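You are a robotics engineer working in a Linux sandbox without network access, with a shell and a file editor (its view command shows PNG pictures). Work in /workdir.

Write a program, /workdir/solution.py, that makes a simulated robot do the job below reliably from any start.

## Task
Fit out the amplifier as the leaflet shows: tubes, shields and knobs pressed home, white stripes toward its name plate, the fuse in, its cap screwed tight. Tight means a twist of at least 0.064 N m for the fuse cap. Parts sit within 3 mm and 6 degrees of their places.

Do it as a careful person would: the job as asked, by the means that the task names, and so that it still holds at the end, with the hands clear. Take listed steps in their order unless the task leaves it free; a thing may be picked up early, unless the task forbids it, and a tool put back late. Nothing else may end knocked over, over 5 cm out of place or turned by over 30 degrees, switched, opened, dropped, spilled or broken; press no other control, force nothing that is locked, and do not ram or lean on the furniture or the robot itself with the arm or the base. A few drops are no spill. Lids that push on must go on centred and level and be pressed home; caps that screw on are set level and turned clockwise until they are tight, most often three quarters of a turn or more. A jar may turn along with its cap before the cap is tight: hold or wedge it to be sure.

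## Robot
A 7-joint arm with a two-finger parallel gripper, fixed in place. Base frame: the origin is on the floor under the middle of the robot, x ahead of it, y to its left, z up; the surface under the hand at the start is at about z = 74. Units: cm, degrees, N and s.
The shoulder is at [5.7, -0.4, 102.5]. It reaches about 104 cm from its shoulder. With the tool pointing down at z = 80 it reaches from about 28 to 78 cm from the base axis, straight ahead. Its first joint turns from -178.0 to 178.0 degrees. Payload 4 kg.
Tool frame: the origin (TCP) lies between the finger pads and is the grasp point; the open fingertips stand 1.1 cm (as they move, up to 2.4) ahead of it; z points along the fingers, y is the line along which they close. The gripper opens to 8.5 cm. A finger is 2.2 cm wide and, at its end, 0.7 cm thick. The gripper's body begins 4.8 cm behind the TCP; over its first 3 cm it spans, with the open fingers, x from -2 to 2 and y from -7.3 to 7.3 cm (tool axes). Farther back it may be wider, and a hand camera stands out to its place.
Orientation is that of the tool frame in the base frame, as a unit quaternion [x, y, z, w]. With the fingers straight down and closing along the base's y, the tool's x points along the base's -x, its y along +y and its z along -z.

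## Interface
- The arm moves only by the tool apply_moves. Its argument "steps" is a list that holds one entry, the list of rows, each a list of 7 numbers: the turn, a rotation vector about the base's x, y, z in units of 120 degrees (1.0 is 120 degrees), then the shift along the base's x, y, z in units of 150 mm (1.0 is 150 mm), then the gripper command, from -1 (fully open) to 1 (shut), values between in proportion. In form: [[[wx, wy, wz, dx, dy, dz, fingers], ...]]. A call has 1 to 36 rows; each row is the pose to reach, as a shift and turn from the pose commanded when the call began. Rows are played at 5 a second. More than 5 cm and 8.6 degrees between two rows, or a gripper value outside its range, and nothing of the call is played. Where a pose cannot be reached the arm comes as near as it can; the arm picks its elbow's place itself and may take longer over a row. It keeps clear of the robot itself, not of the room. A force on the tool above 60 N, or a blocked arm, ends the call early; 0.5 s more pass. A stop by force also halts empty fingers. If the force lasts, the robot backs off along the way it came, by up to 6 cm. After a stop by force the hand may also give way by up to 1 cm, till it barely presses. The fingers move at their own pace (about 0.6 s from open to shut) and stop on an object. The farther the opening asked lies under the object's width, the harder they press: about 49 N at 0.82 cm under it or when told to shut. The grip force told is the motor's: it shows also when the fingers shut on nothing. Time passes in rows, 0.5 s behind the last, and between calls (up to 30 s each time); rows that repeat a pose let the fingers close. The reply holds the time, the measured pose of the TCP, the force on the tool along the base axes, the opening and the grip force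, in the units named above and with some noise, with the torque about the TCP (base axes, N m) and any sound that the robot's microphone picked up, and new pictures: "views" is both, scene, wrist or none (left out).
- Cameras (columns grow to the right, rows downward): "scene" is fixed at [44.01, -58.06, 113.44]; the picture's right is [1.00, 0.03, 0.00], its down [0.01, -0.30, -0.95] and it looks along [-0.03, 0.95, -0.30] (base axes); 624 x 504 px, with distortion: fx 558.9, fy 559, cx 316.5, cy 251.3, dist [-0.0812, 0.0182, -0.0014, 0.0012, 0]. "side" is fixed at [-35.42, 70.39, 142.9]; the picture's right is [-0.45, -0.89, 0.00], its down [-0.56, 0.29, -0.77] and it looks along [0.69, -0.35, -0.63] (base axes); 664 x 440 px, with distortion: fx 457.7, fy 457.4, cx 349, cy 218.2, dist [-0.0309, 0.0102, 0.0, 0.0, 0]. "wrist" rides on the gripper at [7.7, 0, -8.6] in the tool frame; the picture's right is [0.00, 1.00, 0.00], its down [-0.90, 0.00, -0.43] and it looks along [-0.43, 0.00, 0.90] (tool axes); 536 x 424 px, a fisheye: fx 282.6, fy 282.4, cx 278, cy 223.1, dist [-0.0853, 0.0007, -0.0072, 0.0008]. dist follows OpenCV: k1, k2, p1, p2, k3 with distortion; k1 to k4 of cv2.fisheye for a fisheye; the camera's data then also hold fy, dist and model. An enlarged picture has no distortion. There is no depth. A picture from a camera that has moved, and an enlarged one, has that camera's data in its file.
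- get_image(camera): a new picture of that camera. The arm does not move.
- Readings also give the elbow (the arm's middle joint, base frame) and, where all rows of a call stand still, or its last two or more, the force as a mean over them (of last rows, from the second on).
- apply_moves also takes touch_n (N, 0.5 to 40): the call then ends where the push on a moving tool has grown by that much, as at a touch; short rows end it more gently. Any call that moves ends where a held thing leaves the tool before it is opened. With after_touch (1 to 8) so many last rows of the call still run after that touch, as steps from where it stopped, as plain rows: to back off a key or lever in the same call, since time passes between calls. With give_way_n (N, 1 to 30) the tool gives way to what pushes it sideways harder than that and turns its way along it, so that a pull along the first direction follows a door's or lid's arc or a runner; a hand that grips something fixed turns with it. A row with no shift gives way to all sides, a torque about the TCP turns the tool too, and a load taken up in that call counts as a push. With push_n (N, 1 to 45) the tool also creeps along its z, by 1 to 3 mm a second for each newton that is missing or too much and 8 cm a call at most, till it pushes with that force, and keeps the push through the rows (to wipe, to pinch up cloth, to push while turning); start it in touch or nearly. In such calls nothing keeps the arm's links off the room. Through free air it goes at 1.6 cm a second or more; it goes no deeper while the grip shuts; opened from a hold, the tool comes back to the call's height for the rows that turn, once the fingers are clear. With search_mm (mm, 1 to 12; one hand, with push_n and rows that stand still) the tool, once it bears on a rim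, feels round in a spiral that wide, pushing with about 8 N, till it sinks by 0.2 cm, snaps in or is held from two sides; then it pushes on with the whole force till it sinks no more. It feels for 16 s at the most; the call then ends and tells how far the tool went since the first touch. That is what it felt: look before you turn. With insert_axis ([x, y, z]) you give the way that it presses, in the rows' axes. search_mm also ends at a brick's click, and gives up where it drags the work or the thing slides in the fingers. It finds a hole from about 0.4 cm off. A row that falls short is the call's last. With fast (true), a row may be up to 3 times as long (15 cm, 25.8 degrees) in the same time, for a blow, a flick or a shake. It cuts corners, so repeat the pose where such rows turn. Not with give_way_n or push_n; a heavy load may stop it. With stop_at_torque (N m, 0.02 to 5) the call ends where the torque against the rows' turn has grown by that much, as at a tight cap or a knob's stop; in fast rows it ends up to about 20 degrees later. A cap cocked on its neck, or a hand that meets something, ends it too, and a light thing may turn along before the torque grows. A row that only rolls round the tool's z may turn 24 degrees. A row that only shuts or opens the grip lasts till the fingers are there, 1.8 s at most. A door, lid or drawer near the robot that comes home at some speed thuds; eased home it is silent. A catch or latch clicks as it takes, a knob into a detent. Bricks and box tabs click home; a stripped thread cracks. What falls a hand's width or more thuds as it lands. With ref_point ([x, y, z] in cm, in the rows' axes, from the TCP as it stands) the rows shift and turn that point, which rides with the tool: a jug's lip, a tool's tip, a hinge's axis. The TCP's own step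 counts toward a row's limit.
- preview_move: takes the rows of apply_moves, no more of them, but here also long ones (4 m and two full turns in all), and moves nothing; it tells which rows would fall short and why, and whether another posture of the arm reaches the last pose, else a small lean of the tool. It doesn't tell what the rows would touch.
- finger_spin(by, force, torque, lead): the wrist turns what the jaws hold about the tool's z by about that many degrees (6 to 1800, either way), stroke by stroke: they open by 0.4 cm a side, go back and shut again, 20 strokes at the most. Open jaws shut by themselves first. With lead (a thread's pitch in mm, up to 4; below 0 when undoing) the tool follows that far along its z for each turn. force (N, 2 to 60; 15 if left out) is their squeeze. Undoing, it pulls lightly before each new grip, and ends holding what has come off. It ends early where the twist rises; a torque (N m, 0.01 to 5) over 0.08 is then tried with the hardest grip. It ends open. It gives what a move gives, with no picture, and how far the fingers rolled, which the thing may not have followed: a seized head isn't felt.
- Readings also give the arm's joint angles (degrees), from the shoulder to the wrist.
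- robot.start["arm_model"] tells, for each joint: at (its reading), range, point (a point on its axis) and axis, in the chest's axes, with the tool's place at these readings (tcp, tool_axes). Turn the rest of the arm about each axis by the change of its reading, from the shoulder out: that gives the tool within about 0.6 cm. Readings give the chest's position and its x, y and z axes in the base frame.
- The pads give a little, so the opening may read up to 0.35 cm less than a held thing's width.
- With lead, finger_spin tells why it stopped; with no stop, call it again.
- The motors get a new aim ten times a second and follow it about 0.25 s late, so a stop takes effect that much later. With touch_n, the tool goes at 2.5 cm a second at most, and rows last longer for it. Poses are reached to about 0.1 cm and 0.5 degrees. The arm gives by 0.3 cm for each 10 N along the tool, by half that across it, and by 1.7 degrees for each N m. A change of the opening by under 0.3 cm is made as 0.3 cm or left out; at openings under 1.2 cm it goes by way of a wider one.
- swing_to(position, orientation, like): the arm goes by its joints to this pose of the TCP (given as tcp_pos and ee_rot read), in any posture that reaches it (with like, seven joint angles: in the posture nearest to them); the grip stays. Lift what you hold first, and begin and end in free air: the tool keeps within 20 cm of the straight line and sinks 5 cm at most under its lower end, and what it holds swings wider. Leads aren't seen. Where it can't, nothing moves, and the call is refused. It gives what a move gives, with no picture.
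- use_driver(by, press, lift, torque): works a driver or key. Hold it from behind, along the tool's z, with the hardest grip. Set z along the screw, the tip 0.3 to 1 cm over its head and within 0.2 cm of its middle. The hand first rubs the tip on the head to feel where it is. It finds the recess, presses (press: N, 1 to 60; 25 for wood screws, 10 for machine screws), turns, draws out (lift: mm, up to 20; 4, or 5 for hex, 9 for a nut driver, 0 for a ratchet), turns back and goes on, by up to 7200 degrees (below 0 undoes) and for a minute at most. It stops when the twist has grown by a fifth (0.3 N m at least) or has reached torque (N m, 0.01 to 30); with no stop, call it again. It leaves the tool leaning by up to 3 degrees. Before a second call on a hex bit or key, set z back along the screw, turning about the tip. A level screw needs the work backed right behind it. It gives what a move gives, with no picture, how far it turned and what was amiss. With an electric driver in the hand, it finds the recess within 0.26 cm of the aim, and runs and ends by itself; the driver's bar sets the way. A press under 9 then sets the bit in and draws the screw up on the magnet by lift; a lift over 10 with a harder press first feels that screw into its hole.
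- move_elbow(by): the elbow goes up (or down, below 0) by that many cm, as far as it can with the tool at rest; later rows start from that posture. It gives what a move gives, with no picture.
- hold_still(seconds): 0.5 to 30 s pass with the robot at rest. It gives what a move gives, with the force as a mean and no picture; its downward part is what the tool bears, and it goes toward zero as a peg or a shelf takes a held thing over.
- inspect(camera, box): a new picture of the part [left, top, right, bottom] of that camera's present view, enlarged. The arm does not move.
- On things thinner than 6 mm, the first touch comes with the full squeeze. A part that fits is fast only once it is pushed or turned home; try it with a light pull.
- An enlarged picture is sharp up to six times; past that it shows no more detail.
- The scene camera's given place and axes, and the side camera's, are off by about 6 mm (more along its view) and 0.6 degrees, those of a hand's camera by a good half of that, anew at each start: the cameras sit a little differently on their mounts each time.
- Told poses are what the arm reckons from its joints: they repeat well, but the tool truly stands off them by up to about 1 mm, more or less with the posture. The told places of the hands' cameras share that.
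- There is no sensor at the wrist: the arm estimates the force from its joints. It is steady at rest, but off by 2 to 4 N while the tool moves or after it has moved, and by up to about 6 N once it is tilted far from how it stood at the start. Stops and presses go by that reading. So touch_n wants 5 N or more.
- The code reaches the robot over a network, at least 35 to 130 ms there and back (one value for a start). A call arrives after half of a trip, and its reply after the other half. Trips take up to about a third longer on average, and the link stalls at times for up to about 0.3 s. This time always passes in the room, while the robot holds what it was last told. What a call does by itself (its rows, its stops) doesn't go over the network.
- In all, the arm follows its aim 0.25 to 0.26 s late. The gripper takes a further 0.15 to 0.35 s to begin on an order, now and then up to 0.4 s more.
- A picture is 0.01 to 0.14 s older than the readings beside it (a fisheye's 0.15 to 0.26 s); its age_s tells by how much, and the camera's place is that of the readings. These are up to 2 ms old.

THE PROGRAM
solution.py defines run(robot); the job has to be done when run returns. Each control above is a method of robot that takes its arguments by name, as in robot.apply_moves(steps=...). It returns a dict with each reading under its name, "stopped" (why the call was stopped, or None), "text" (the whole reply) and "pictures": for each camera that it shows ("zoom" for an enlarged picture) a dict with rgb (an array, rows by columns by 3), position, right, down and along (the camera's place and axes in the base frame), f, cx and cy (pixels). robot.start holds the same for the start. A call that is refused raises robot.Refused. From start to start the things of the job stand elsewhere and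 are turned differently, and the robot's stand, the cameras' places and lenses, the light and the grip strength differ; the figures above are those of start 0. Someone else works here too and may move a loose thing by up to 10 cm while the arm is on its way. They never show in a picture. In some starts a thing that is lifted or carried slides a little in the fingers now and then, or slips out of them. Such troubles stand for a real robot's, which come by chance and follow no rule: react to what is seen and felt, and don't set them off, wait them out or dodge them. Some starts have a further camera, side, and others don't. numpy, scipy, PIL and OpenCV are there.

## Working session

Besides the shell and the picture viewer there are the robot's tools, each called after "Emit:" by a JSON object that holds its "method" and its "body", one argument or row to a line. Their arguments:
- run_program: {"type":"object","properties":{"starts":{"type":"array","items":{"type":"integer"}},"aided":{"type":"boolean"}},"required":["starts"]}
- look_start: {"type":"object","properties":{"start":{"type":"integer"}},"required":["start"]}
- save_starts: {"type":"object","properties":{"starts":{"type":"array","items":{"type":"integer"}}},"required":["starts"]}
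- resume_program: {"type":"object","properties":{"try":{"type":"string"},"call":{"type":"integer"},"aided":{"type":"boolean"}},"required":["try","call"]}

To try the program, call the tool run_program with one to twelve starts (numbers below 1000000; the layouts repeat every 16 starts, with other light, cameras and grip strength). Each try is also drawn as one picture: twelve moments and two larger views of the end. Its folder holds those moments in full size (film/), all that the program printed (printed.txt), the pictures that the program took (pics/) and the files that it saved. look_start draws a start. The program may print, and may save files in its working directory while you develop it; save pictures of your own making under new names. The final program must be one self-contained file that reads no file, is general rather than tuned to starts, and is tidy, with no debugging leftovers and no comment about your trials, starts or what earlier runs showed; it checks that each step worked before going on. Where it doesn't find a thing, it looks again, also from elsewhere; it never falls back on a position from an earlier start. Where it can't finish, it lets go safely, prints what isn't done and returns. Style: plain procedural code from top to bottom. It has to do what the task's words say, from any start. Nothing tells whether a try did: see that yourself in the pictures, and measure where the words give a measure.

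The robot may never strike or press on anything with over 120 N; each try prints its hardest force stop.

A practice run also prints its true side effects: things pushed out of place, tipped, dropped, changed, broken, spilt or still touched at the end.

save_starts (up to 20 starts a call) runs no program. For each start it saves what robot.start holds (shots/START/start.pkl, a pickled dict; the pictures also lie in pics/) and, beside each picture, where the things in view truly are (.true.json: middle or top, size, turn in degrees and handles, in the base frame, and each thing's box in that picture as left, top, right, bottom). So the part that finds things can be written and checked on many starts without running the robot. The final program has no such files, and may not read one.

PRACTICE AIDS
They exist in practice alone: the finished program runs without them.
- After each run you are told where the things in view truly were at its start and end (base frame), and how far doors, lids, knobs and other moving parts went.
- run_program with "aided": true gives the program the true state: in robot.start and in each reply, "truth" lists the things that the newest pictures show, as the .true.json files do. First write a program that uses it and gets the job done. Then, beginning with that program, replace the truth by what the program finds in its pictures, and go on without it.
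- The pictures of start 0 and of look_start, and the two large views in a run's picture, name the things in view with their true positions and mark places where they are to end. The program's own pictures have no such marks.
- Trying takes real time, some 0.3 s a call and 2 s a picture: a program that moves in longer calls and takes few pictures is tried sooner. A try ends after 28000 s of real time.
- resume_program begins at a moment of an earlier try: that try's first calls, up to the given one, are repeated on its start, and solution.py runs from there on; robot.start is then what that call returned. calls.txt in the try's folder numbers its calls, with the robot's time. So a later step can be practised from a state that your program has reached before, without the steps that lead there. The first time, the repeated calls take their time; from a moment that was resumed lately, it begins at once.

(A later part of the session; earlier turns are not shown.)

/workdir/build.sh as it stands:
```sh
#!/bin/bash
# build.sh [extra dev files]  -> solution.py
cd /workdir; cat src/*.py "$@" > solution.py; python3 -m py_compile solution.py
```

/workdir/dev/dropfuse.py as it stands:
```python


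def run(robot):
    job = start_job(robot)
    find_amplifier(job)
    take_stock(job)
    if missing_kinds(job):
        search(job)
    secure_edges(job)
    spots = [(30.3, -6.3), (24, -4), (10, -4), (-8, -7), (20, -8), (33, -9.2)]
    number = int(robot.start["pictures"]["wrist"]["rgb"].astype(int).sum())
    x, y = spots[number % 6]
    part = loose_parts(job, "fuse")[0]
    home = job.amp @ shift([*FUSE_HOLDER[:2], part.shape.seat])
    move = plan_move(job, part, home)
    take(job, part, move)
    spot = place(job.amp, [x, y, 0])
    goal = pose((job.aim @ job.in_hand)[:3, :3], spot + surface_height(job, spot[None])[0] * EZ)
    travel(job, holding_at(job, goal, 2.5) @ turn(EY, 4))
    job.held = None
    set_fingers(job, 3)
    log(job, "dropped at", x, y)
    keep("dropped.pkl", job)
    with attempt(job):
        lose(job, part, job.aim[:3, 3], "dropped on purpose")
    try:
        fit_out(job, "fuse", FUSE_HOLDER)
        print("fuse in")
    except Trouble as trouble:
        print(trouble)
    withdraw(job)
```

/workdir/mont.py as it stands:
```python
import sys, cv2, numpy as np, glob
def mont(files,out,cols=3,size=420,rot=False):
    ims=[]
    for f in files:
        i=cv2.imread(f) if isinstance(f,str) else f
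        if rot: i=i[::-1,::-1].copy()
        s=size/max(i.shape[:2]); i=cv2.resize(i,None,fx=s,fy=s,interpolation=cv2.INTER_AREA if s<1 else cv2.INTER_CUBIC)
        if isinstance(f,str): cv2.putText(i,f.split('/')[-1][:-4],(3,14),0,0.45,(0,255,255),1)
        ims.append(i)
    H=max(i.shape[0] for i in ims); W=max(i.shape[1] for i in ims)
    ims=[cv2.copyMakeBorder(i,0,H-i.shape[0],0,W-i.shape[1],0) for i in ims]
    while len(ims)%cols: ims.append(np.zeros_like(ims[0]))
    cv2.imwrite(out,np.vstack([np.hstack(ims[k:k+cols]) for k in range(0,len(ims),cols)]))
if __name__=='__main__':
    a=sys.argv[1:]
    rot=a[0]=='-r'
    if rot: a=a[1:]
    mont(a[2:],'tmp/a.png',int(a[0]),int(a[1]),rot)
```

Emit:
{"method": "run_program", "body": {
  "starts": [130,131,133,134,135,139,140,141],
  "aided": true
}}

```text
start 130: the program ran to its end; ended at 548 s after 333 calls; force stops 0; side effects: none; picture: runs/029_start130/film.png
truly, at the start (base frame, cm): glass fuse middle [47.0, 15.2, 76.8], turned -45.0 degrees; rectifier tube middle [2.5, 74.9, 75.6], turned -61.0 degrees; black power tube middle [-11.8, 66.3, 75.6], turned -30.0 degrees; black power tube middle [13.1, 70.4, 80.6], turned -45.0 degrees; small glass tube middle [7.4, 54.8, 78.7], turned -45.0 degrees; tube shield middle [42.0, 10.9, 76.6], turned 163.0 degrees; small glass tube middle [12.7, 60.1, 78.7], turned -45.0 degrees; tube shield middle [47.4, 25.5, 78.4], turned -45.0 degrees; small glass tube middle [18.0, 65.4, 78.7], turned -45.0 degrees; tube shield middle [53.2, 33.6, 76.6], turned -110.0 degrees; control knob middle [37.5, 16.1, 76.1], turned -93.0 degrees; control knob middle [56.3, 23.4, 76.1], turned -51.0 degrees; fuse cap middle [43.3, 21.2, 76.3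], turned -135.0 degrees; amplifier chassis middle [30.0, 42.8, 81.2], turned -45.0 degrees
truly, at the end (base frame, cm): glass fuse middle [17.6, 48.1, 81.8], turned 165.0 degrees; rectifier tube middle [2.5, 74.9, 75.6], turned -61.0 degrees; black power tube middle [-11.8, 66.3, 75.6], turned -30.0 degrees; black power tube middle [13.1, 70.4, 80.6], turned -45.0 degrees; small glass tube middle [7.4, 54.8, 78.7], turned -45.0 degrees; tube shield middle [52.6, 7.4, 77.2], turned 99.0 degrees; small glass tube middle [12.7, 60.1, 78.7], turned -45.0 degrees; tube shield middle [47.4, 25.5, 78.4], turned -45.0 degrees; small glass tube middle [18.0, 65.4, 78.7], turned -45.0 degrees; tube shield middle [53.5, 33.5, 76.6], turned -20.0 degrees; control knob middle [37.5, 16.1, 76.1], turned -93.0 degrees; control knob middle [56.8, 13.8, 74.9], turned -165.0 degrees; fuse cap middle [43.1, 21.3, 76.4], turned 154.0 degrees; amplifier chassis middle [30.0, 42.8, 81.2], turned -45.0 degrees; amplifier board middle [30.0, 42.8, 75.3], turned -45.0 degrees
Setback: dropped on purpose.
Setback: the fuse does not show under the hand.
fuse in

start 131: the program ran to its end; ended at 1260 s after 791 calls; force stops 0; side effects: none; picture: runs/029_start131/film.png
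truly, at the start (base frame, cm): glass fuse middle [47.0, 15.2, 76.8], turned -45.0 degrees; rectifier tube middle [4.5, 75.1, 75.6], turned -114.0 degrees; black power tube middle [6.5, 48.5, 76.8], turned -120.0 degrees; black power tube middle [13.1, 70.4, 80.6], turned -45.0 degrees; small glass tube middle [7.4, 54.8, 78.7], turned -45.0 degrees; tube shield middle [26.0, 28.6, 76.6], turned 30.0 degrees; small glass tube middle [12.7, 60.1, 78.7], turned -45.0 degrees; tube shield middle [44.4, 10.4, 76.6], turned 136.0 degrees; small glass tube middle [18.0, 65.4, 78.7], turned -45.0 degrees; tube shield middle [54.5, 34.7, 76.6], turned 40.0 degrees; control knob middle [37.5, 15.6, 76.1], turned -65.0 degrees; control knob middle [59.9, 37.6, 74.9], turned -120.0 degrees; fuse cap middle [30.5, 23.2, 76.3], turned -37.0 degrees; amplifier chassis middle [30.0, 42.8, 81.2], turned -45.0 degrees; amplifier board middle [30.0, 42.8, 75.3], turned -45.0 degrees
truly, at the end (base frame, cm): glass fuse middle [44.4, 23.3, 76.8], turned -45.0 degrees; rectifier tube middle [4.5, 75.1, 75.6], turned -114.0 degrees; black power tube middle [6.5, 48.5, 76.8], turned -120.0 degrees; black power tube middle [13.1, 70.4, 80.6], turned -45.0 degrees; small glass tube middle [7.4, 54.8, 78.7], turned -45.0 degrees; tube shield middle [26.0, 28.6, 76.6], turned 30.0 degrees; small glass tube middle [12.7, 60.1, 78.7], turned -45.0 degrees; tube shield middle [44.4, 10.4, 76.6], turned 136.0 degrees; small glass tube middle [18.0, 65.4, 78.7], turned -45.0 degrees; tube shield middle [54.5, 34.7, 76.6], turned 40.0 degrees; control knob middle [37.5, 15.6, 76.1], turned -65.0 degrees; control knob middle [59.9, 37.6, 74.9], turned -120.0 degrees; fuse cap middle [30.5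, 23.2, 76.3], turned -37.0 degrees
Setback: dropped on purpose.
no fuse could be found and fitted

start 133: the program ran to its end; ended at 1456 s after 921 calls; force stops 0; side effects: none; picture: runs/029_start133/film.png
truly, at the start (base frame, cm): glass fuse middle [44.0, -22.5, 76.8], turned -90.0 degrees; rectifier tube middle [58.2, 49.6, 75.6], turned 89.0 degrees; black power tube middle [37.8, 25.6, 76.8], turned -164.0 degrees; black power tube middle [59.0, 40.5, 80.6], turned -90.0 degrees; small glass tube middle [44.0, 33.5, 78.7], turned -90.0 degrees; tube shield middle [51.3, -16.5, 76.6], turned -54.0 degrees; small glass tube middle [51.5, 33.5, 78.7], turned -90.0 degrees; tube shield middle [38.3, -15.2, 76.6], turned 121.0 degrees; small glass tube middle [59.0, 33.5, 78.7], turned -90.0 degrees; tube shield middle [64.1, -12.3, 76.6], turned 21.0 degrees; control knob middle [42.0, -29.7, 75.1], turned -8.0 degrees; control knob middle [64.1, -22.0, 76.1], turned 10.0 degrees; fuse cap middle [39.5, -22.6, 76.3], turned -123.0 degrees; amplifier chassis middle [51.5, 9.0, 81.2], turned -90.0 degrees
truly, at the end (base frame, cm): glass fuse middle [42.1, -24.1, 76.8], turned -90.0 degrees; rectifier tube middle [58.2, 49.6, 75.6], turned 89.0 degrees; black power tube middle [37.8, 25.6, 76.8], turned -164.0 degrees; black power tube middle [59.0, 40.5, 80.6], turned -90.0 degrees; small glass tube middle [44.0, 33.5, 78.7], turned -90.0 degrees; tube shield middle [51.5, -16.4, 76.6], turned 28.0 degrees; small glass tube middle [51.5, 33.5, 78.7], turned -90.0 degrees; tube shield middle [38.6, -14.7, 76.6], turned 40.0 degrees; small glass tube middle [59.0, 33.5, 78.7], turned -90.0 degrees; tube shield middle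 [64.3, -12.7, 76.6], turned -66.0 degrees; control knob middle [42.0, -29.7, 75.1], turned -8.0 degrees; control knob middle [64.1, -22.0, 76.1], turned 10.0 degrees; fuse cap middle [39.6, -22.8, 76.4], turned -53.0 degrees
Setback: dropped on purpose.
Setback: the fuse is not where it was.
Setback: the fuse is not where it was.
no fuse could be found and fitted

start 134: the program ran to its end; ended at 1267 s after 782 calls; force stops 0; side effects: none; picture: runs/029_start134/film.png
truly, at the start (base frame, cm): glass fuse middle [34.0, -32.5, 76.8], turned -90.0 degrees; rectifier tube middle [46.2, 44.6, 75.6], turned -93.0 degrees; black power tube middle [27.8, 19.4, 76.8], turned 88.0 degrees; black power tube middle [49.0, 30.5, 80.6], turned -90.0 degrees; small glass tube middle [34.0, 23.5, 78.7], turned -90.0 degrees; tube shield middle [30.8, -21.5, 76.6], turned 141.0 degrees; small glass tube middle [41.5, 23.5, 78.7], turned -90.0 degrees; tube shield middle [27.8, -34.2, 76.6], turned 132.0 degrees; small glass tube middle [49.0, 23.5, 78.7], turned -90.0 degrees; tube shield middle [58.4, -28.8, 75.4], turned -33.0 degrees; control knob middle [45.0, -36.6, 76.1], turned 127.0 degrees; control knob middle [57.0, -20.5, 74.9], turned -96.0 degrees; fuse cap middle [44.3, -21.0, 76.3], turned 15.0 degrees; amplifier chassis middle [41.5, -1.0, 81.2], turned -90.0 degrees; amplifier board middle [41.5, -1.0, 75.3], turned -90.0 degrees
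truly, at the end (base frame, cm): glass fuse middle [35.8, -19.9, 75.5], turned 44.0 degrees; rectifier tube middle [46.2, 44.6, 75.6], turned -93.0 degrees; black power tube middle [27.8, 19.4, 76.8], turned 88.0 degrees; black power tube middle [49.0, 30.5, 80.6], turned -90.0 degrees; small glass tube middle [34.0, 23.5, 78.7], turned -90.0 degrees; tube shield middle [30.8, -21.4, 76.6], turned 72.0 degrees; small glass tube middle [41.5, 23.5, 78.7], turned -90.0 degrees; tube shield middle [29.5, -42.0, 77.2], turned -135.0 degrees; small glass tube middle [49.0, 23.5, 78.7], turned -90.0 degrees; tube shield middle [58.4, -28.8, 75.4], turned -33.0 degrees; control knob middle [45.0, -36.6, 76.1], turned 127.0 degrees; control knob middle [57.0, -20.5, 74.9], turned -96.0 degrees; fuse cap middle [44.5, -20.9, 76.4], turned 29.0 degrees; amplifier chassis middle [41.5, -1.0, 81.2], turned -90.0 degrees; amplifier board middle [41.5, -1.0, 75.3], turned -90.0 degrees
Setback: dropped on purpose.
no fuse could be found and fitted

start 135: the program crashed; ended at 297 s after 169 calls; force stops 0; side effects: amp fuse is still touched; picture: runs/029_start135/film.png
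truly, at the start (base frame, cm): glass fuse middle [4.6, -57.6, 76.8], turned -135.0 degrees; rectifier tube middle [65.9, -19.3, 75.6], turned -159.0 degrees; black power tube middle [57.9, 4.3, 75.6], turned -123.0 degrees; black power tube middle [59.8, -23.7, 80.6], turned -135.0 degrees; small glass tube middle [44.2, -18.0, 78.7], turned -135.0 degrees; tube shield middle [13.6, -39.7, 76.6], turned -24.0 degrees; small glass tube middle [49.5, -23.3, 78.7], turned -135.0 degrees; tube shield middle [14.4, -54.4, 76.6], turned 102.0 degrees; small glass tube middle [54.8, -28.6, 78.7], turned -135.0 degrees; tube shield middle [33.4, -59.1, 76.6], turned 27.0 degrees; control knob middle [1.4, -53.2, 76.1], turned 38.0 degrees; control knob middle [22.4, -76.3, 74.9], turned -114.0 degrees; fuse cap middle [2.1, -46.1, 75.5], turned 139.0 degrees; amplifier chassis middle [32.2, -40.7, 81.2], turned -135.0 degrees
truly, at the end (base frame, cm): glass fuse middle [4.6, -57.6, 79.5], turned -135.0 degrees; rectifier tube middle [65.9, -19.3, 75.6], turned -159.0 degrees; black power tube middle [57.9, 4.3, 75.6], turned -123.0 degrees; black power tube middle [59.8, -23.7, 80.6], turned -135.0 degrees; small glass tube middle [44.2, -18.0, 78.7], turned -135.0 degrees; tube shield middle [7.4, -50.6, 78.4], turned 152.0 degrees; small glass tube middle [49.5, -23.3, 78.7], turned -135.0 degrees; tube shield middle [14.6, -54.3, 76.6], turned 23.0 degrees; small glass tube middle [54.8, -28.6, 78.7], turned -135.0 degrees; tube shield middle [39.1, -66.9, 75.4], turned -40.0 degrees; control knob middle [1.4, -53.2, 76.1], turned 38.0 degrees; control knob middle [22.4, -76.3, 74.9], turned -114.0 degrees; fuse cap middle [2.1, -46.1, 75.5], turned 139.0 degrees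; amplifier chassis middle [32.2, -40.7, 81.2], turned -135.0 degrees; orange t-shirt middle [8.6, -91.3, 77.6], its own corners (two of the hem, then the upper outer ends) [[3.3, -97.2, 74.5], [7.8, -91.5, 74.5], [19.0, -94.7, 74.5], [-0.8, -89.7, 74.5]], the middle of its top edge [16.1, -86.9, 74.9], 20% lying open; shirt basket middle [9.0, -92.1, 78.5], turned -45.0 degrees
Setback: the shield is not where it was.
Traceback (most recent call last):
  File "solution.py", line 2052, in run
    travel(job, holding_at(job, goal, 2.5) @ turn(EY, 4))
    ~~~~~~^^^^^^^^^^^^^^^^^^^^^^^^^^^^^^^^^^^^^^^^^^^^^^^
  File "solution.py", line 563, in travel
    raise Trouble("the hand found no way to a pose")
<run_path>.Trouble: the hand found no way to a pose

start 139: the program ran to its end; ended at 490 s after 309 calls; force stops 0; side effects: none; picture: runs/029_start139/film.png
truly, at the start (base frame, cm): glass fuse middle [39.0, -27.5, 76.8], turned -90.0 degrees; rectifier tube middle [46.7, 43.8, 75.6], turned -74.0 degrees; black power tube middle [33.0, 30.8, 76.8], turned 0.0 degrees; black power tube middle [54.0, 35.5, 80.6], turned -90.0 degrees; small glass tube middle [39.0, 28.5, 78.7], turned -90.0 degrees; tube shield middle [32.7, -12.7, 76.6], turned 146.0 degrees; small glass tube middle [46.5, 28.5, 78.7], turned -90.0 degrees; tube shield middle [48.0, -22.1, 76.6], turned -62.0 degrees; small glass tube middle [54.0, 28.5, 78.7], turned -90.0 degrees; tube shield middle [55.7, -17.0, 76.6], turned 153.0 degrees; control knob middle [38.0, -31.4, 76.1], turned -100.0 degrees; control knob middle [65.5, -20.5, 74.9], turned -73.0 degrees; fuse cap middle [48.9, -31.7, 76.3], turned -81.0 degrees; amplifier chassis middle [46.5, 4.0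, 81.2], turned -90.0 degrees; amplifier board middle [46.5, 4.0, 75.3], turned -90.0 degrees; amplifier leaflet middle [75.2, 6.9, 87.3], turned -82.0 degrees
truly, at the end (base frame, cm): glass fuse middle [41.5, 16.5, 81.8], turned -124.0 degrees; rectifier tube middle [46.7, 43.8, 75.6], turned -74.0 degrees; black power tube middle [33.0, 30.8, 76.8], turned 0.0 degrees; black power tube middle [54.0, 35.5, 80.6], turned -90.0 degrees; small glass tube middle [39.0, 28.5, 78.7], turned -90.0 degrees; tube shield middle [34.5, -41.5, 77.2], turned -162.0 degrees; small glass tube middle [46.5, 28.5, 78.7], turned -90.0 degrees; tube shield middle [48.2, -22.0, 76.6], turned 23.0 degrees; small glass tube middle [54.0, 28.5, 78.7], turned -90.0 degrees; tube shield middle [55.8, -16.8, 76.6], turned 66.0 degrees; control knob middle [38.0, -31.4, 76.1], turned -100.0 degrees; control knob middle [65.5, -20.5, 74.9], turned -73.0 degrees; fuse cap middle [49.2, -31.7, 76.3], turned 1.0 degrees; amplifier chassis middle [46.5, 4.0, 81.2], turned -90.0 degrees; amplifier board middle [46.5, 4.0, 75.3], turned -90.0 degrees; amplifier leaflet middle [75.2, 6.9, 87.3], turned -82.0 degrees
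Setback: dropped on purpose.
Setback: the fuse is not where it was.
fuse in

start 140: the program ran to its end; ended at 1307 s after 863 calls; force stops 0; side effects: none; picture: runs/029_start140/film.png
truly, at the start (base frame, cm): rectifier tube middle [49.6, 48.4, 75.6], turned 60.0 degrees; black power tube middle [33.1, 36.9, 76.8], turned 11.0 degrees; black power tube middle [54.0, 40.5, 80.6], turned -90.0 degrees; small glass tube middle [39.0, 33.5, 78.7], turned -90.0 degrees; tube shield middle [33.4, -16.7, 76.6], turned 177.0 degrees; small glass tube middle [46.5, 33.5, 78.7], turned -90.0 degrees; tube shield middle [44.4, -23.4, 76.6], turned -19.0 degrees; small glass tube middle [54.0, 33.5, 78.7], turned -90.0 degrees; tube shield middle [64.1, -16.4, 75.4], turned 2.0 degrees; control knob middle [41.0, -16.6, 76.1], turned 175.0 degrees; control knob middle [62.6, 5.4, 74.9], turned -101.0 degrees; fuse cap middle [33.5, -25.6, 76.3], turned -29.0 degrees; amplifier chassis middle [46.5, 9.0, 81.2], turned -90.0 degrees; amplifier board middle [46.5, 9.0, 75.3], turned -90.0 degrees
truly, at the end (base frame, cm): rectifier tube middle [49.6, 48.4, 75.6], turned 60.0 degrees; black power tube middle [33.1, 36.9, 76.8], turned 11.0 degrees; black power tube middle [54.0, 40.5, 80.6], turned -90.0 degrees; small glass tube middle [39.0, 33.5, 78.7], turned -90.0 degrees; tube shield middle [33.4, -16.7, 76.6], turned 112.0 degrees; small glass tube middle [46.5, 33.5, 78.7], turned -90.0 degrees; tube shield middle [44.5, -23.2, 76.6], turned 68.0 degrees; small glass tube middle [54.0, 33.5, 78.7], turned -90.0 degrees; tube shield middle [64.1, -16.4, 75.4], turned 2.0 degrees; control knob middle [41.0, -16.6, 76.1], turned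 175.0 degrees; control knob middle [62.6, 5.4, 74.9], turned -101.0 degrees; fuse cap middle [33.5, -25.6, 76.3], turned 42.0 degrees
Setback: dropped on purpose.
Setback: the fuse is not where it was.
Setback: the fuse is not where it was.
no fuse could be found and fitted

start 141: the program ran to its end; ended at 1613 s after 1074 calls; force stops 0; side effects: none; picture: runs/029_start141/film.png
truly, at the start (base frame, cm): glass fuse middle [57.6, 11.7, 76.8], turned -45.0 degrees; rectifier tube middle [18.6, 71.4, 75.6], turned 141.0 degrees; black power tube middle [10.3, 50.6, 76.8], turned -134.0 degrees; black power tube middle [23.7, 66.8, 80.6], turned -45.0 degrees; small glass tube middle [18.0, 51.3, 78.7], turned -45.0 degrees; tube shield middle [38.5, 22.8, 76.6], turned 83.0 degrees; small glass tube middle [23.3, 56.6, 78.7], turned -45.0 degrees; tube shield middle [31.3, 30.5, 76.6], turned 45.0 degrees; small glass tube middle [28.6, 61.9, 78.7], turned -45.0 degrees; tube shield middle [61.5, 45.1, 75.4], turned -134.0 degrees; control knob middle [49.1, 18.2, 76.1], turned 69.0 degrees; control knob middle [54.0, 47.8, 75.5], turned 44.0 degrees; fuse cap middle [67.4, -2.5, 75.2], turned 136.0 degrees; amplifier chassis middle [40.7, 39.2, 81.2], turned -45.0 degrees; amplifier board middle [40.7, 39.2, 75.3], turned -45.0 degrees
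truly, at the end (base frame, cm): glass fuse middle [54.6, 8.1, 75.5], turned 20.0 degrees; rectifier tube middle [18.6, 71.4, 75.6], turned 141.0 degrees; black power tube middle [10.3, 50.6, 76.8], turned -134.0 degrees; black power tube middle [23.7, 66.8, 80.6], turned -45.0 degrees; small glass tube middle [18.0, 51.3, 78.7], turned -45.0 degrees; tube shield middle [38.5, 22.8, 76.6], turned 83.0 degrees; small glass tube middle [23.3, 56.6, 78.7], turned -45.0 degrees; tube shield middle [31.3, 30.5, 76.6], turned 45.0 degrees; small glass tube middle [28.6, 61.9, 78.7], turned -45.0 degrees; tube shield middle [61.5, 45.1, 75.4], turned -134.0 degrees; control knob middle [49.1, 18.2, 76.1], turned 69.0 degrees; control knob middle [54.0, 47.8, 75.5], turned 43.0 degrees; fuse cap middle [67.4, -2.5, 75.2], turned 136.0 degrees
Setback: dropped on purpose.
Setback: the fuse is not where it was.
Setback: the fuse is not where it was.
Setback: the fuse is not where it was.
Setback: the fuse is not where it was.
no fuse could be found and fitted
```

```bash
cd /workdir && ./build.sh dev/common.py; for s in 130 139 131 133; do echo "== $s"; sed -n '/dropped at/,$p' runs/029_start$s/log.txt | sed 's/np.float64//g' | cut -c1-190 | head -32; done
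```

```text
== 130
 288.6 dropped at 10 -4
 288.6 TROUBLE dropped on purpose
 288.6 ===== fuse (-12.45, -5.0, 82.0)
 303.6 seen [-0.2 -3.7 81.2] []
 310.6 seen [-0.2  3.2 81.2] []
 320.1 seen [ 5.8 -3.7 81.2] [('fuse', (0.44)), ('fuse', (0.44))]
 320.1 listed [('fuse', 'foot [6.81, -4.78, 80.44] tilt 90.9 az 14 spin -160.1')]
 328.4 located fuse 0.51 0.08
 328.4 better 0.56 0.02 3.0
 328.4 foot [6.78, -4.75, 80.49] tilt 87.8 az 13 spin 20.4
 328.4       truth: off [ 0.02 -0.04  0.07] tilt 88 90 yaw -25 -122.0
 328.4 move: pitch 88 cost 8.6 open 1.1 to [30.7 -2.1 75.5] tilt 90
 339.6 last look 0.61 [-0.02  0.   -0.  ] [ 0.   0.  -0.1]
 339.6       truth: off [-0.   -0.04  0.07] tilt 88 90 yaw -25 -122.0
 343.6 felt down  F [0.9, 0.6, 2.3] T [0.06, 0.43, -0.1] gap 1.68 stop: None []
 347.2 shut 0.6 44.4 [-0.1, 0.0, 3.7] [-0.02  0.04 -0.35]
 349.8       truth: off [0.02 0.01 0.05] tilt 88 90 yaw -32 -124.0
 349.8 held 0.46 foot [0.01 0.   0.03] turn [ 0.  -0.1  0.1]
 353.6       truth: off [ 0.01  0.04 -0.02] tilt 90 88 yaw 3 -160.0
 353.6 held 0.49 foot [-0.  0.  0.] turn [-0. -0. -0.]
 357.1 touch [30.65, -2.14, 75.56] F [-0.8, -0.2, -1.5] T [0.25, 0.08, 0.02] gap 0.6 stop: stopped in row 6: the force on the tool changed by as much as was asked; the commanded pose now lie
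 370.3 located fuse 0.48 0.08
 370.3 foot [30.69, -2.11, 75.5] tilt 89.9 az -33 spin 48.7
 370.3       truth: off [ 0.05 -0.02  0.02] tilt 90 90 yaw 4 -168.0
 370.3 move: pitch 40 cost 13.7 open 0.55 to [-12.5  -5.   80.2] tilt 0
 382.4 last look 0.0 [0. 0. 0.] [-0. -0. -0.]
 382.4 TROUBLE the fuse does not show under the hand
 396.4 located fuse 0.41 0.09
 396.4 foot [30.67, -2.16, 75.42] tilt 90.2 az -33 spin 76.6
 396.4       truth: off [ 0.01 -0.04 -0.06] tilt 90 90 yaw 32 -168.0
 404.6 located knob 0.75 0.05
 404.6 stripe [ 0.97 -0.02 12.99]
== 139
 255.5 dropped at 30.3 -6.3
 255.5 TROUBLE dropped on purpose
 255.5 ===== fuse (-12.45, -5.0, 82.0)
 278.4 seen [29.4 -6.6 76.2] [('fuse', (0.51)), ('fuse', (0.51)), ('fuse', (0.5)), ('fuse', (0.5))]
 278.4 listed [('fuse', 'foot [26.36, -5.97, 75.56] tilt 92.8 az -5 spin -170.3')]
 288.9 located fuse 0.4 0.05
 288.9 foot [26.37, -6.01, 75.59] tilt 92.3 az -4 spin -167.0
 288.9       truth: off [-0.08  0.03  0.05] tilt 92 90 yaw 103 -3.0
 288.9 move: pitch 88 cost 9.1 open 1.1 to [45.6 -2.9 74.3] tilt 90
 298.0 last look 0.44 [-0.04 -0.   -0.  ] [-0.   0.   0.2]
 298.0       truth: off [-0.12  0.03  0.05] tilt 92 90 yaw 103 -3.0
 301.9 felt down  F [0.1, -0.9, 3.0] T [0.19, -0.13, 0.11] gap 1.77 stop: stopped in row 9: the force on the tool changed by as much as was asked; the commanded pose now lies on the row's li
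 305.6 shut 0.64 47.6 [0.0, -1.3, 2.4] [ 0.05  0.   -0.17]
 308.1       truth: off [-0.05  0.01  0.01] tilt 92 91 yaw 111 -1.0
 308.1 held 0.38 foot [ 0.   -0.02  0.01] turn [ 0.  -0.3 -0.2]
 321.4       truth: off [0.01 0.11 0.11] tilt 90 92 yaw 13 -165.0
 321.4 held 0.3 foot [ 0. -0.  0.] turn [-0.  -0.2  0.1]
 325.1 touch [45.66, -2.89, 74.4] F [-0.6, -0.1, 1.9] T [0.17, -0.18, 0.08] gap 0.64 stop: stopped in row 7: the force on the tool changed by as much as was asked; the commanded pose now lie
 337.1 located fuse 0.42 0.2
 337.1 foot [45.63, -3.04, 74.27] tilt 89.4 az -177 spin 132.6
 337.1       truth: off [-0.01  0.07  0.01] tilt 89 90 yaw 43 -177.0
 337.1 move: pitch 88 cost 8.6 open 1.1 to [42.3 -5.4 74.3] tilt 90
 347.7 last look 0.47 [0.   0.02 0.  ] [-0. -0.  0.]
 347.7       truth: off [-0.01  0.09  0.01] tilt 89 90 yaw 41 -177.0
 351.6 felt down  F [0.3, -0.6, 4.4] T [0.22, 0.03, -0.01] gap 1.77 stop: stopped in row 9: the force on the tool changed by as much as was asked; the commanded pose now lies on the row's li
 355.1 shut 0.64 47.4 [0.0, -0.6, 3.9] [ 0.02 -0.04 -0.19]
 357.8       truth: off [ 0.01  0.1  -0.05] tilt 90 90 yaw 5 -178.0
 357.8 held 0.32 foot [ 0.   -0.02  0.01] turn [ 0.   0.4 -0.1]
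 365.0       truth: off [ 0.88  1.27 -2.08] tilt 66 90 yaw 52 144.0
 365.0 held 0.57 foot [-1.67 -0.01  2.66] turn [ -0. -24.   0.]
 372.6 touch [42.35, -5.45, 73.98] F [0.4, -0.5, 1.8] T [0.3, 0.04, -0.02] gap 0.64 stop: None []
 385.4 located fuse 0.24 0.1
== 131
 221.5 dropped at 24 -4
 221.5 TROUBLE dropped on purpose
 221.5 ===== fuse (-12.45, -5.0, 82.0)
 244.0 seen [ 16.5 -15.4  75. ] []
 252.5 seen [16.2  5.6 81.2] []
 252.5 listed []
 314.7 seen [ 11.6 -14.5  75. ] []
 325.0 seen [24.5 17.3 75. ] []
 334.9 seen [16.4  6.2 81.2] []
 345.2 seen [-21.1  10.1  76.2] []
 352.7 seen [-5.5  2.9 81.2] []
 360.6 seen [ 7.4  6.2 81.2] []
 367.8 seen [ 7.4  4.4 81.2] []
 378.1 seen [-9.1  8.  81.2] []
 385.4 seen [-7.   6.8 81.2] []
 393.6 seen [-5.2 -3.7 81.2] []
 402.3 seen [-20.8 -10.   76.2] []
 409.9 seen [-19.  -14.5  75. ] []
 417.6 seen [-21.1   2.9  76.2] []
 426.1 seen [-14.8 -13.6  76.2] []
 426.1 listed []
 522.8 seen [ 12.6 -14.4  75. ] []
 532.4 seen [ 11.7 -29.4  75. ] []
 543.9 seen [-20.4 -14.7  75. ] []
 557.6 seen [-54.6 -13.5  75. ] []
 573.2 seen [-56.7 -18.3  75. ] []
 584.6 seen [-54.9  -6.6  75. ] []
 603.0 seen [-55.2  -2.4  75. ] []
 615.2 seen [-58.2  -2.4  75. ] []
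 627.0 seen [-57.9   1.5  75. ] []
 637.4 seen [-57.6   9.6  75. ] []
 643.6 seen [-55.8  14.4  75. ] []
== 133
 378.5 dropped at 33 -9.2
 378.5 TROUBLE dropped on purpose
 378.5 ===== fuse (-12.45, -5.0, 82.0)
 398.9 seen [29.5 -7.5 76.2] [('fuse', (0.41))]
 398.9 listed [('fuse', 'foot [31.55, -7.34, 76.07] tilt 5.8 az -136 spin 90.2')]
 406.0 located fuse 0.32 0.21
 406.0 better 0.36 0.06 0.0
 406.0 TROUBLE the fuse is not where it was
 425.5 seen [29.6 -7.5 76.2] [('fuse', (0.41))]
 425.5 listed [('fuse', 'foot [31.54, -7.36, 76.04] tilt 5.3 az -134 spin 90.1')]
 432.7 located fuse 0.38 0.17
 432.7 TROUBLE the fuse is not where it was
 453.2 seen [29.6 -7.5 76.2] [('fuse', (0.42))]
 453.2 listed []
 522.1 seen [17.6 14.6 75. ] []
 530.4 seen [16.4  5.9 81.2] []
 537.4 seen [29.6 -7.6 76.2] [('fuse', (0.42))]
 547.0 seen [-7.   6.5 81.2] []
 556.6 seen [-16.6   7.4  81.2] []
 566.4 seen [23.3 14.6 75. ] []
 575.5 seen [39.8  6.8 75. ] []
 584.0 seen [34.4 14.6 75. ] []
 592.4 seen [-36.7   8.3  75. ] []
 601.1 seen [-1.9  5.9 81.2] []
 609.6 seen [-36.4   0.8  75. ] []
 620.7 seen [ 5.6 -3.7 81.2] []
 631.0 seen [ 8.6  5.3 81.2] []
 631.0 listed []
 729.5 seen [  9.9 -28.5  75. ] []
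 741.2 seen [ -9.  -32.4  75. ] []
 754.9 seen [-54.9 -12.9  75. ] []
 764.0 seen [-54.9  -7.2  75. ] []
```

```bash
cd /workdir && for s in 134 140 141; do echo "== $s"; sed -n '/dropped at/,$p' runs/029_start$s/log.txt | sed 's/np.float64//g' | cut -c1-170 | head -22; done; cat dev/pics.py; cat dev/off.py
```

```text
== 134
 280.5 dropped at 20 -8
 280.5 TROUBLE dropped on purpose
 280.5 ===== fuse (-12.45, -5.0, 82.0)
 294.3 seen [18.2 -6.5 76.2] []
 303.5 seen [ 10.4 -14.6  75. ] []
 303.5 listed []
 359.6 seen [18.2 -6.4 76.2] []
 368.1 seen [16.4  5.6 81.2] []
 378.7 seen [-21.1  10.1  76.2] []
 386.3 seen [-5.2  2.9 81.2] []
 395.4 seen [ 5.6 -3.7 81.2] []
 403.5 seen [-4.3 -2.5 81.2] []
 415.0 seen [  2.6 -10.3  76.2] []
 424.7 seen [-6.7  6.8 81.2] []
 432.6 seen [-11.2  -5.5  81.2] []
 439.2 seen [ 0.2  3.2 81.2] []
 448.6 seen [ 0.5 -3.4 81.2] []
 458.9 seen [  2.9 -14.5  75. ] []
 458.9 listed []
 560.8 seen [ 67.2 -20.1  75. ] []
 568.5 seen [67.2 -5.4 75. ] []
 577.1 seen [67.5  2.7 75. ] []
== 140
 221.5 dropped at 30.3 -6.3
 221.5 TROUBLE dropped on purpose
 221.5 ===== fuse (-12.45, -5.0, 82.0)
 242.4 seen [ 23.4 -12.   76.2] []
 242.4 listed []
 304.3 seen [16.4  6.2 81.2] []
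 316.6 seen [ 23.6 -14.5  75. ] []
 325.1 seen [-5.5 -3.7 81.2] []
 333.6 seen [-5.2  3.2 81.2] []
 341.9 seen [-0.1 -3.7 81.2] []
 349.6 seen [-16.3   7.1  81.2] [('fuse', (0.38))]
 349.6 listed [('fuse', 'foot [-16.99, 9.48, 81.62] tilt 91.7 az 1 spin -128.8')]
 364.9 located fuse 0.2 0.3
 364.9 better 0.27 2.63 10.0
 364.9 TROUBLE the fuse is not where it was
 378.4 seen [-16.3   6.8  81.2] [('fuse', (0.39))]
 378.4 listed [('fuse', 'foot [-17.58, 9.52, 81.49] tilt 89.4 az -0 spin -6.7')]
 389.4 located fuse 0.09 0.28
 389.4 better 0.2 7.57 89.0
 389.4 TROUBLE the fuse is not where it was
 403.0 seen [-6.7  6.8 81.2] []
 411.0 seen [-16.3   6.8  81.2] []
== 141
 226.6 dropped at 33 -9.2
 226.6 TROUBLE dropped on purpose
 226.6 ===== fuse (-12.45, -5.0, 82.0)
 247.0 seen [ 32.4 -12.8  76.2] []
 247.0 listed []
 311.3 seen [16.4  5.6 81.2] []
 321.2 seen [  9.2 -10.6  76.2] []
 328.9 seen [ 32.3 -12.7  76.2] [('fuse', (0.46)), ('fuse', (0.46)), ('fuse', (0.46)), ('fuse', (0.45))]
 328.9 listed [('fuse', 'foot [32.33, -13.38, 75.49] tilt 91.9 az 84 spin -73.0')]
 340.6 located fuse 0.47 0.09
 340.6 foot [32.32, -13.47, 75.46] tilt 88.9 az 84 spin 48.0
 340.6       truth: off [-0.06 -0.02 -0.01] tilt 89 90 yaw 3 -51.0
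 340.6 move: pitch 88 cost 7.7 open 1.1 to [ 33.4 -12.7  75.5] tilt 90
 353.0 last look 0.49 [ 0.   -0.07 -0.  ] [ 0.  -0.  -0.1]
 353.0       truth: off [-0.06 -0.1  -0.01] tilt 89 90 yaw 4 -51.0
 357.2 felt down  F [-1.1, 1.1, 0.6] T [-0.28, -0.15, -0.06] gap 1.77 stop: stopped in row 9: the force on the tool changed by as much as was asked; the commanded pose no
 360.8 shut 0.65 42.4 [-0.4, 0.5, -0.2] [ 0.05  0.02 -0.27]
 363.5       truth: off [-0.03 -0.05 -0.09] tilt 89 90 yaw 6 -51.0
 363.5 held 0.49 foot [0.   0.   0.02] turn [0.  0.3 0.1]
 370.4       truth: off [ 0.02 -0.06  0.01] tilt 90 89 yaw 25 20.0
 370.4 held 0.38 foot [-0.  0. -0.] turn [0.  0.1 0.1]
 374.4 touch [33.46, -12.63, 75.53] F [0.6, -0.2, 1.0] T [-0.39, 0.16, 0.01] gap 0.65 stop: stopped in row 7: the force on the tool changed by as much as was asked; the c
"""python3 dev/pics.py RUN t0 t1 [cols size]: enlarged pictures of a run between two times -> tmp/a.png"""
import sys, glob, cv2, numpy as np
run='/workdir/runs/'+sys.argv[1]; t0,t1=map(float,sys.argv[2:4]); cols,size=map(int,sys.argv[4:6]) if len(sys.argv)>4 else (4,380)
times=[float(l.split()[1]) for l in open(run+'/calls.txt') if l.split()[3]=='inspect']
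fs=sorted(glob.glob(f'{run}/pics/*zoom.png'), key=lambda f: int(f.split('/')[-1].split('_')[0]))
ims=[]
for f,t in zip(fs,times):
    if t0<=t<=t1:
        im=cv2.resize(cv2.imread(f),(size,size)); cv2.putText(im,str(t),(3,18),0,0.6,(0,255,0),2); ims.append(im)
ims+=[np.zeros_like(ims[0])]*(-len(ims)%cols)
cv2.imwrite('/workdir/tmp/a.png',np.vstack([np.hstack(ims[i:i+cols]) for i in range(0,len(ims),cols)]))
"""offline helpers: exec'd on top of the library"""
import sys, pickle, json, time, glob, re, os
sys.path.insert(0, '/workdir')
for _f in sorted(glob.glob('/workdir/src/*.py')):
    exec(compile(open(_f).read(), _f, 'exec'))
from mont import mont
np.set_printoptions(precision=2, suppress=True, linewidth=200)

def blank_job(start=0):
    s = pickle.load(open(f'/workdir/shots/{start % 16}/start.pkl', 'rb'))
    return start_job(SimpleNamespace(start=s))

def load_png(job, f, opening=8.5):
    c = json.load(open(f[:-4] + '.json')); c['rgb'] = cv2.imread(f)[..., ::-1]
    job.reading = dict(job.reading, finger_gap=opening)
    s = read_picture(job, c); s.name = f
    return s

def revive(job, s):
    c = dict(rgb=s.rgb, right=s.told[:3, 0], down=s.told[:3, 1], along=s.told[:3, 2], position=s.told[:3, 3], f=s.focus[0], fy=s.focus[1], cx=s.centre[0], cy=s.centre[1], dist=s.fisheye)
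    job.reading = dict(job.reading, finger_gap=s.opening)
    return read_picture(job, c)

def load_pkl(f):
    d = pickle.load(open(f, 'rb'))
    job = blank_job(); job.amp, job.camera_error, job.arm, job.chest = d['amp'], d['camera_error'], d['arm'], d['chest']
    return job, [revive(job, s) for s in d['shots']], d

def canvas(shot, scale=1):
    im = np.ascontiguousarray(shot.rgb[..., ::-1].astype(np.uint8))
    return cv2.resize(im, None, fx=scale, fy=scale, interpolation=cv2.INTER_CUBIC) if scale != 1 else im

def dots(im, shot, local, colour=(0, 255, 0), scale=1):
    for u in (project(shot, local) + 0.5) * scale - 0.5:
        if 0 <= u[0] < im.shape[1] - 1 and 0 <= u[1] < im.shape[0] - 1:
            im[int(round(u[1])), int(round(u[0]))] = colour
    return im

def log(job, *words): print(*words)

def where(job, part):
    frame = inverse(job.amp) @ part.pose
    return f"foot {np.round(frame[:3, 3], 2).tolist()} tilt {tilt(frame):.1f} az {bearing(frame[:3, 2]):.0f} spin {bearing(frame[:3, 0]):.1f}"

def load_stock(f):
    d = pickle.load(open(f, 'rb'))
    job = blank_job(); job.amp, job.camera_error, job.arm, job.chest, job.bystanders = d['amp'], d['camera_error'], d['arm'], d['chest'], d['bystanders']
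    job.parts = [SimpleNamespace(shape=SHAPES[p['kind']], kind=p['kind'], pose=p['pose'], fitted=p['fitted']) for p in d['parts']]
    job.unexplored = []
    return job

def overlay(job, shot, shape, frame, size=400, span=None, screens=(), centre=None):
    c = middle(shape, frame) if centre is None else centre
    local = place(inverse(camera_pose(job, shot)), c); u = project(shot, local)
    r = max(8, int((span or (max(shape.length / 2, shape.radius) + 0.7)) * shot.focus[0] / local[2])); k = size / (2 * r)
    M = np.array([[k, 0, size / 2 - k * u[0]], [0, k, size / 2 - k * u[1]]])
    im = cv2.warpAffine(canvas(shot), M, (size, size), flags=cv2.INTER_CUBIC)
    seen = in_cameras(job, [shot], frame)[0]
    pts, _ = part_outline(job, shape, list(screens))(shot, seen)
    for p in project(shot, place(seen, pts)) if len(pts) else ():
        cv2.circle(im, tuple(np.round((M[:, :2] @ p + M[:, 2]) * 16).astype(int).tolist()), 18, (0, 255, 0), -1, cv2.LINE_AA, 4)
    return im

def sheet(ims, cols=4, out='/workdir/tmp/a.png'):
    ims = list(ims) + [np.zeros_like(ims[0])] * (-len(ims) % cols)
    cv2.imwrite(out, np.vstack([np.hstack(ims[i:i + cols]) for i in range(0, len(ims), cols)]))


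def told_pose(job, picture):
    axes = Rotation.from_matrix(np.array([picture[name] for name in ("right", "down", "along")]).T).as_matrix()
    offset = getattr(job, 'offset', np.zeros(6))
    return shift(np.array(picture["position"]) + offset[:3]) @ turn(offset[3:]) @ pose(axes)

def pictures_of(run):
    return sorted(glob.glob(f'{run}/pics/*zoom.png'), key=lambda f: int(f.split('/')[-1].split('_')[0]))

def rec_shots(job, run, r):
    job.offset = r.get('offset', np.zeros(6))
    return [load_png(job, f, r['gap']) for f in pictures_of(run)[r['n'] - r['count']:r['n']]]

def keep(*a, **k): pass
```

```bash
cd /workdir && for s in 139 141; do echo "== $s"; sed -n '/dropped at/,$p' runs/029_start$s/log.txt | sed 's/np.float64//g' | cut -c1-150 | tail -n +32 | head -36; done; python3 dev/pics.py 029_start131 222 245 3 500; ls runs/029_start131/
```

```text
== 139
 385.4 located fuse 0.24 0.1
 385.4 better 0.34 2.5 179.0
 385.4 TROUBLE the fuse is not where it was
 405.1 seen [35.1  4.5 76.2] []
 412.7 seen [41.1 -4.5 75. ] [('fuse', (0.52)), ('fuse', (0.46)), ('fuse', (0.45)), ('fuse', (0.4)), ('fuse', (0.39))]
 412.7 listed [('fuse', 'foot [42.86, -5.83, 74.35] tilt 91.3 az 144 spin -9.8')]
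 426.5 located fuse 0.47 0.03
 426.5 foot [42.84, -5.82, 74.35] tilt 90.7 az 145 spin 7.9
 426.5       truth: off [0.   0.08 0.05] tilt 91 90 yaw -82 145.0
 426.5 move: pitch 40 cost 8.0 open 1.1 to [-12.5  -5.   80.2] tilt 0
 439.1 last look 0.38 [ 0.   -0.04 -0.  ] [ 0.  -0.  -0.1]
 439.1       truth: off [0.01 0.04 0.05] tilt 91 90 yaw -82 145.0
 443.0 felt down  F [0.7, -1.9, 3.3] T [0.47, -0.03, -0.23] gap 1.73 stop: stopped in row 8: the force on the tool changed by as much as was asked; th
 446.7 shut 0.64 47.0 [0.8, -1.4, 2.0] [ 0.    0.01 -0.21]
 449.3       truth: off [-0.1  -0.03  0.04] tilt 91 90 yaw -83 145.0
 449.3 held 0.26 foot [-0.02 -0.01 -0.07] turn [ 0.  0. -0.]
 459.2       truth: off [-0.09  0.04  0.05] tilt 0 179 yaw 89 -124.0
 459.2 held 0.54 foot [-0.02 -0.01 -0.06] turn [ 0.  -0.1 -0. ]
 466.3 touch [-12.47, -4.99, 80.19] F [-1.2, 0.6, 2.5] T [-0.15, -0.23, -0.11] gap 0.64 stop: stopped in row 25: the force on the tool changed by as m
 480.8 check 0.59 [-0.01 -0.01 -0.01] 0.1 foot [-12.46, -5.01, 80.19] tilt 0.0 az 0 spin -0.0
== 141
 459.2 seen [ 21.5 -21.5  75. ] []
 468.1 seen [ 32.6 -12.2  76.2] []
 476.8 seen [ 41.6 -21.2  75. ] []
 476.8 listed []
 540.0 seen [16.4  5.6 81.2] []
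 547.6 seen [ 32.  -11.8  76.2] [('fuse', (0.41)), ('fuse', (0.4)), ('fuse', (0.4))]
 547.6 listed [('fuse', 'foot [33.4, -12.55, 75.5] tilt 92.7 az 154 spin -37.6')]
 561.2 located fuse 0.29 0.1
 561.2 better 0.39 0.08 3.0
 561.2 foot [33.38, -12.57, 75.55] tilt 92.2 az 154 spin -39.8
 561.2       truth: off [-0.05 -0.03 -0.  ] tilt 92 90 yaw -85 19.0
 561.2 move: pitch 88 cost 8.5 open 1.1 to [ 33.4 -12.7  75.5] tilt 90
 572.0 last look 0.42 [ 0.07 -0.07 -0.  ] [0.  0.  0.2]
 572.0       truth: off [ 0.01 -0.1  -0.  ] tilt 92 90 yaw -85 19.0
 576.0 felt down  F [-0.1, -0.1, 0.6] T [-0.22, 0.25, -0.08] gap 1.72 stop: stopped in row 9: the force on the tool changed by as much as was asked; t
 579.7 shut 0.65 42.7 [0.3, 0.4, 0.6] [ 0.01 -0.05 -0.2 ]
 582.3       truth: off [-0.02 -0.05 -0.03] tilt 92 90 yaw -86 20.0
 582.3 held 0.31 foot [0.   0.   0.04] turn [0.  0.4 0.2]
 584.7       truth: off [-0.02 -0.04  0.02] tilt 90 92 yaw -178 20.0
 584.7 held 0.3 foot [ 0.   -0.    0.02] turn [0.  0.3 0.1]
 588.5 touch [33.48, -12.61, 75.5] F [-0.6, 0.0, 5.2] T [-0.36, 0.21, -0.04] gap 0.65 stop: None []
 601.2 located fuse 0.15 0.08
 601.2 better 0.33 0.15 1.0
 601.2 TROUBLE the fuse is not where it was
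 625.1 seen [ 26.3 -21.8  75. ] []
 632.8 seen [ 21.8 -21.5  75. ] []
 640.9 seen [ 32.3 -12.5  76.2] [('fuse', (0.41)), ('fuse', (0.41))]
 640.9 listed [('fuse', 'foot [30.41, -11.45, 75.46] tilt 88.7 az -25 spin -27.0')]
 655.2 located fuse 0.29 0.05
 655.2 better 0.32 3.19 177.0
 655.2 TROUBLE the fuse is not where it was
 676.6 seen [ 27.1 -21.4  75. ] []
 683.8 seen [ 22.  -21.4  75. ] []
 690.8 seen [ 32.5 -12.4  76.2] []
 698.1 seen [ 36.7 -21.1  75. ] []
 706.8 seen [ 40.6 -21.1  75. ] []
calls.txt
dropped.pkl
film
film.png
log.txt
pics
printed.txt
records.pkl
solution.py
```

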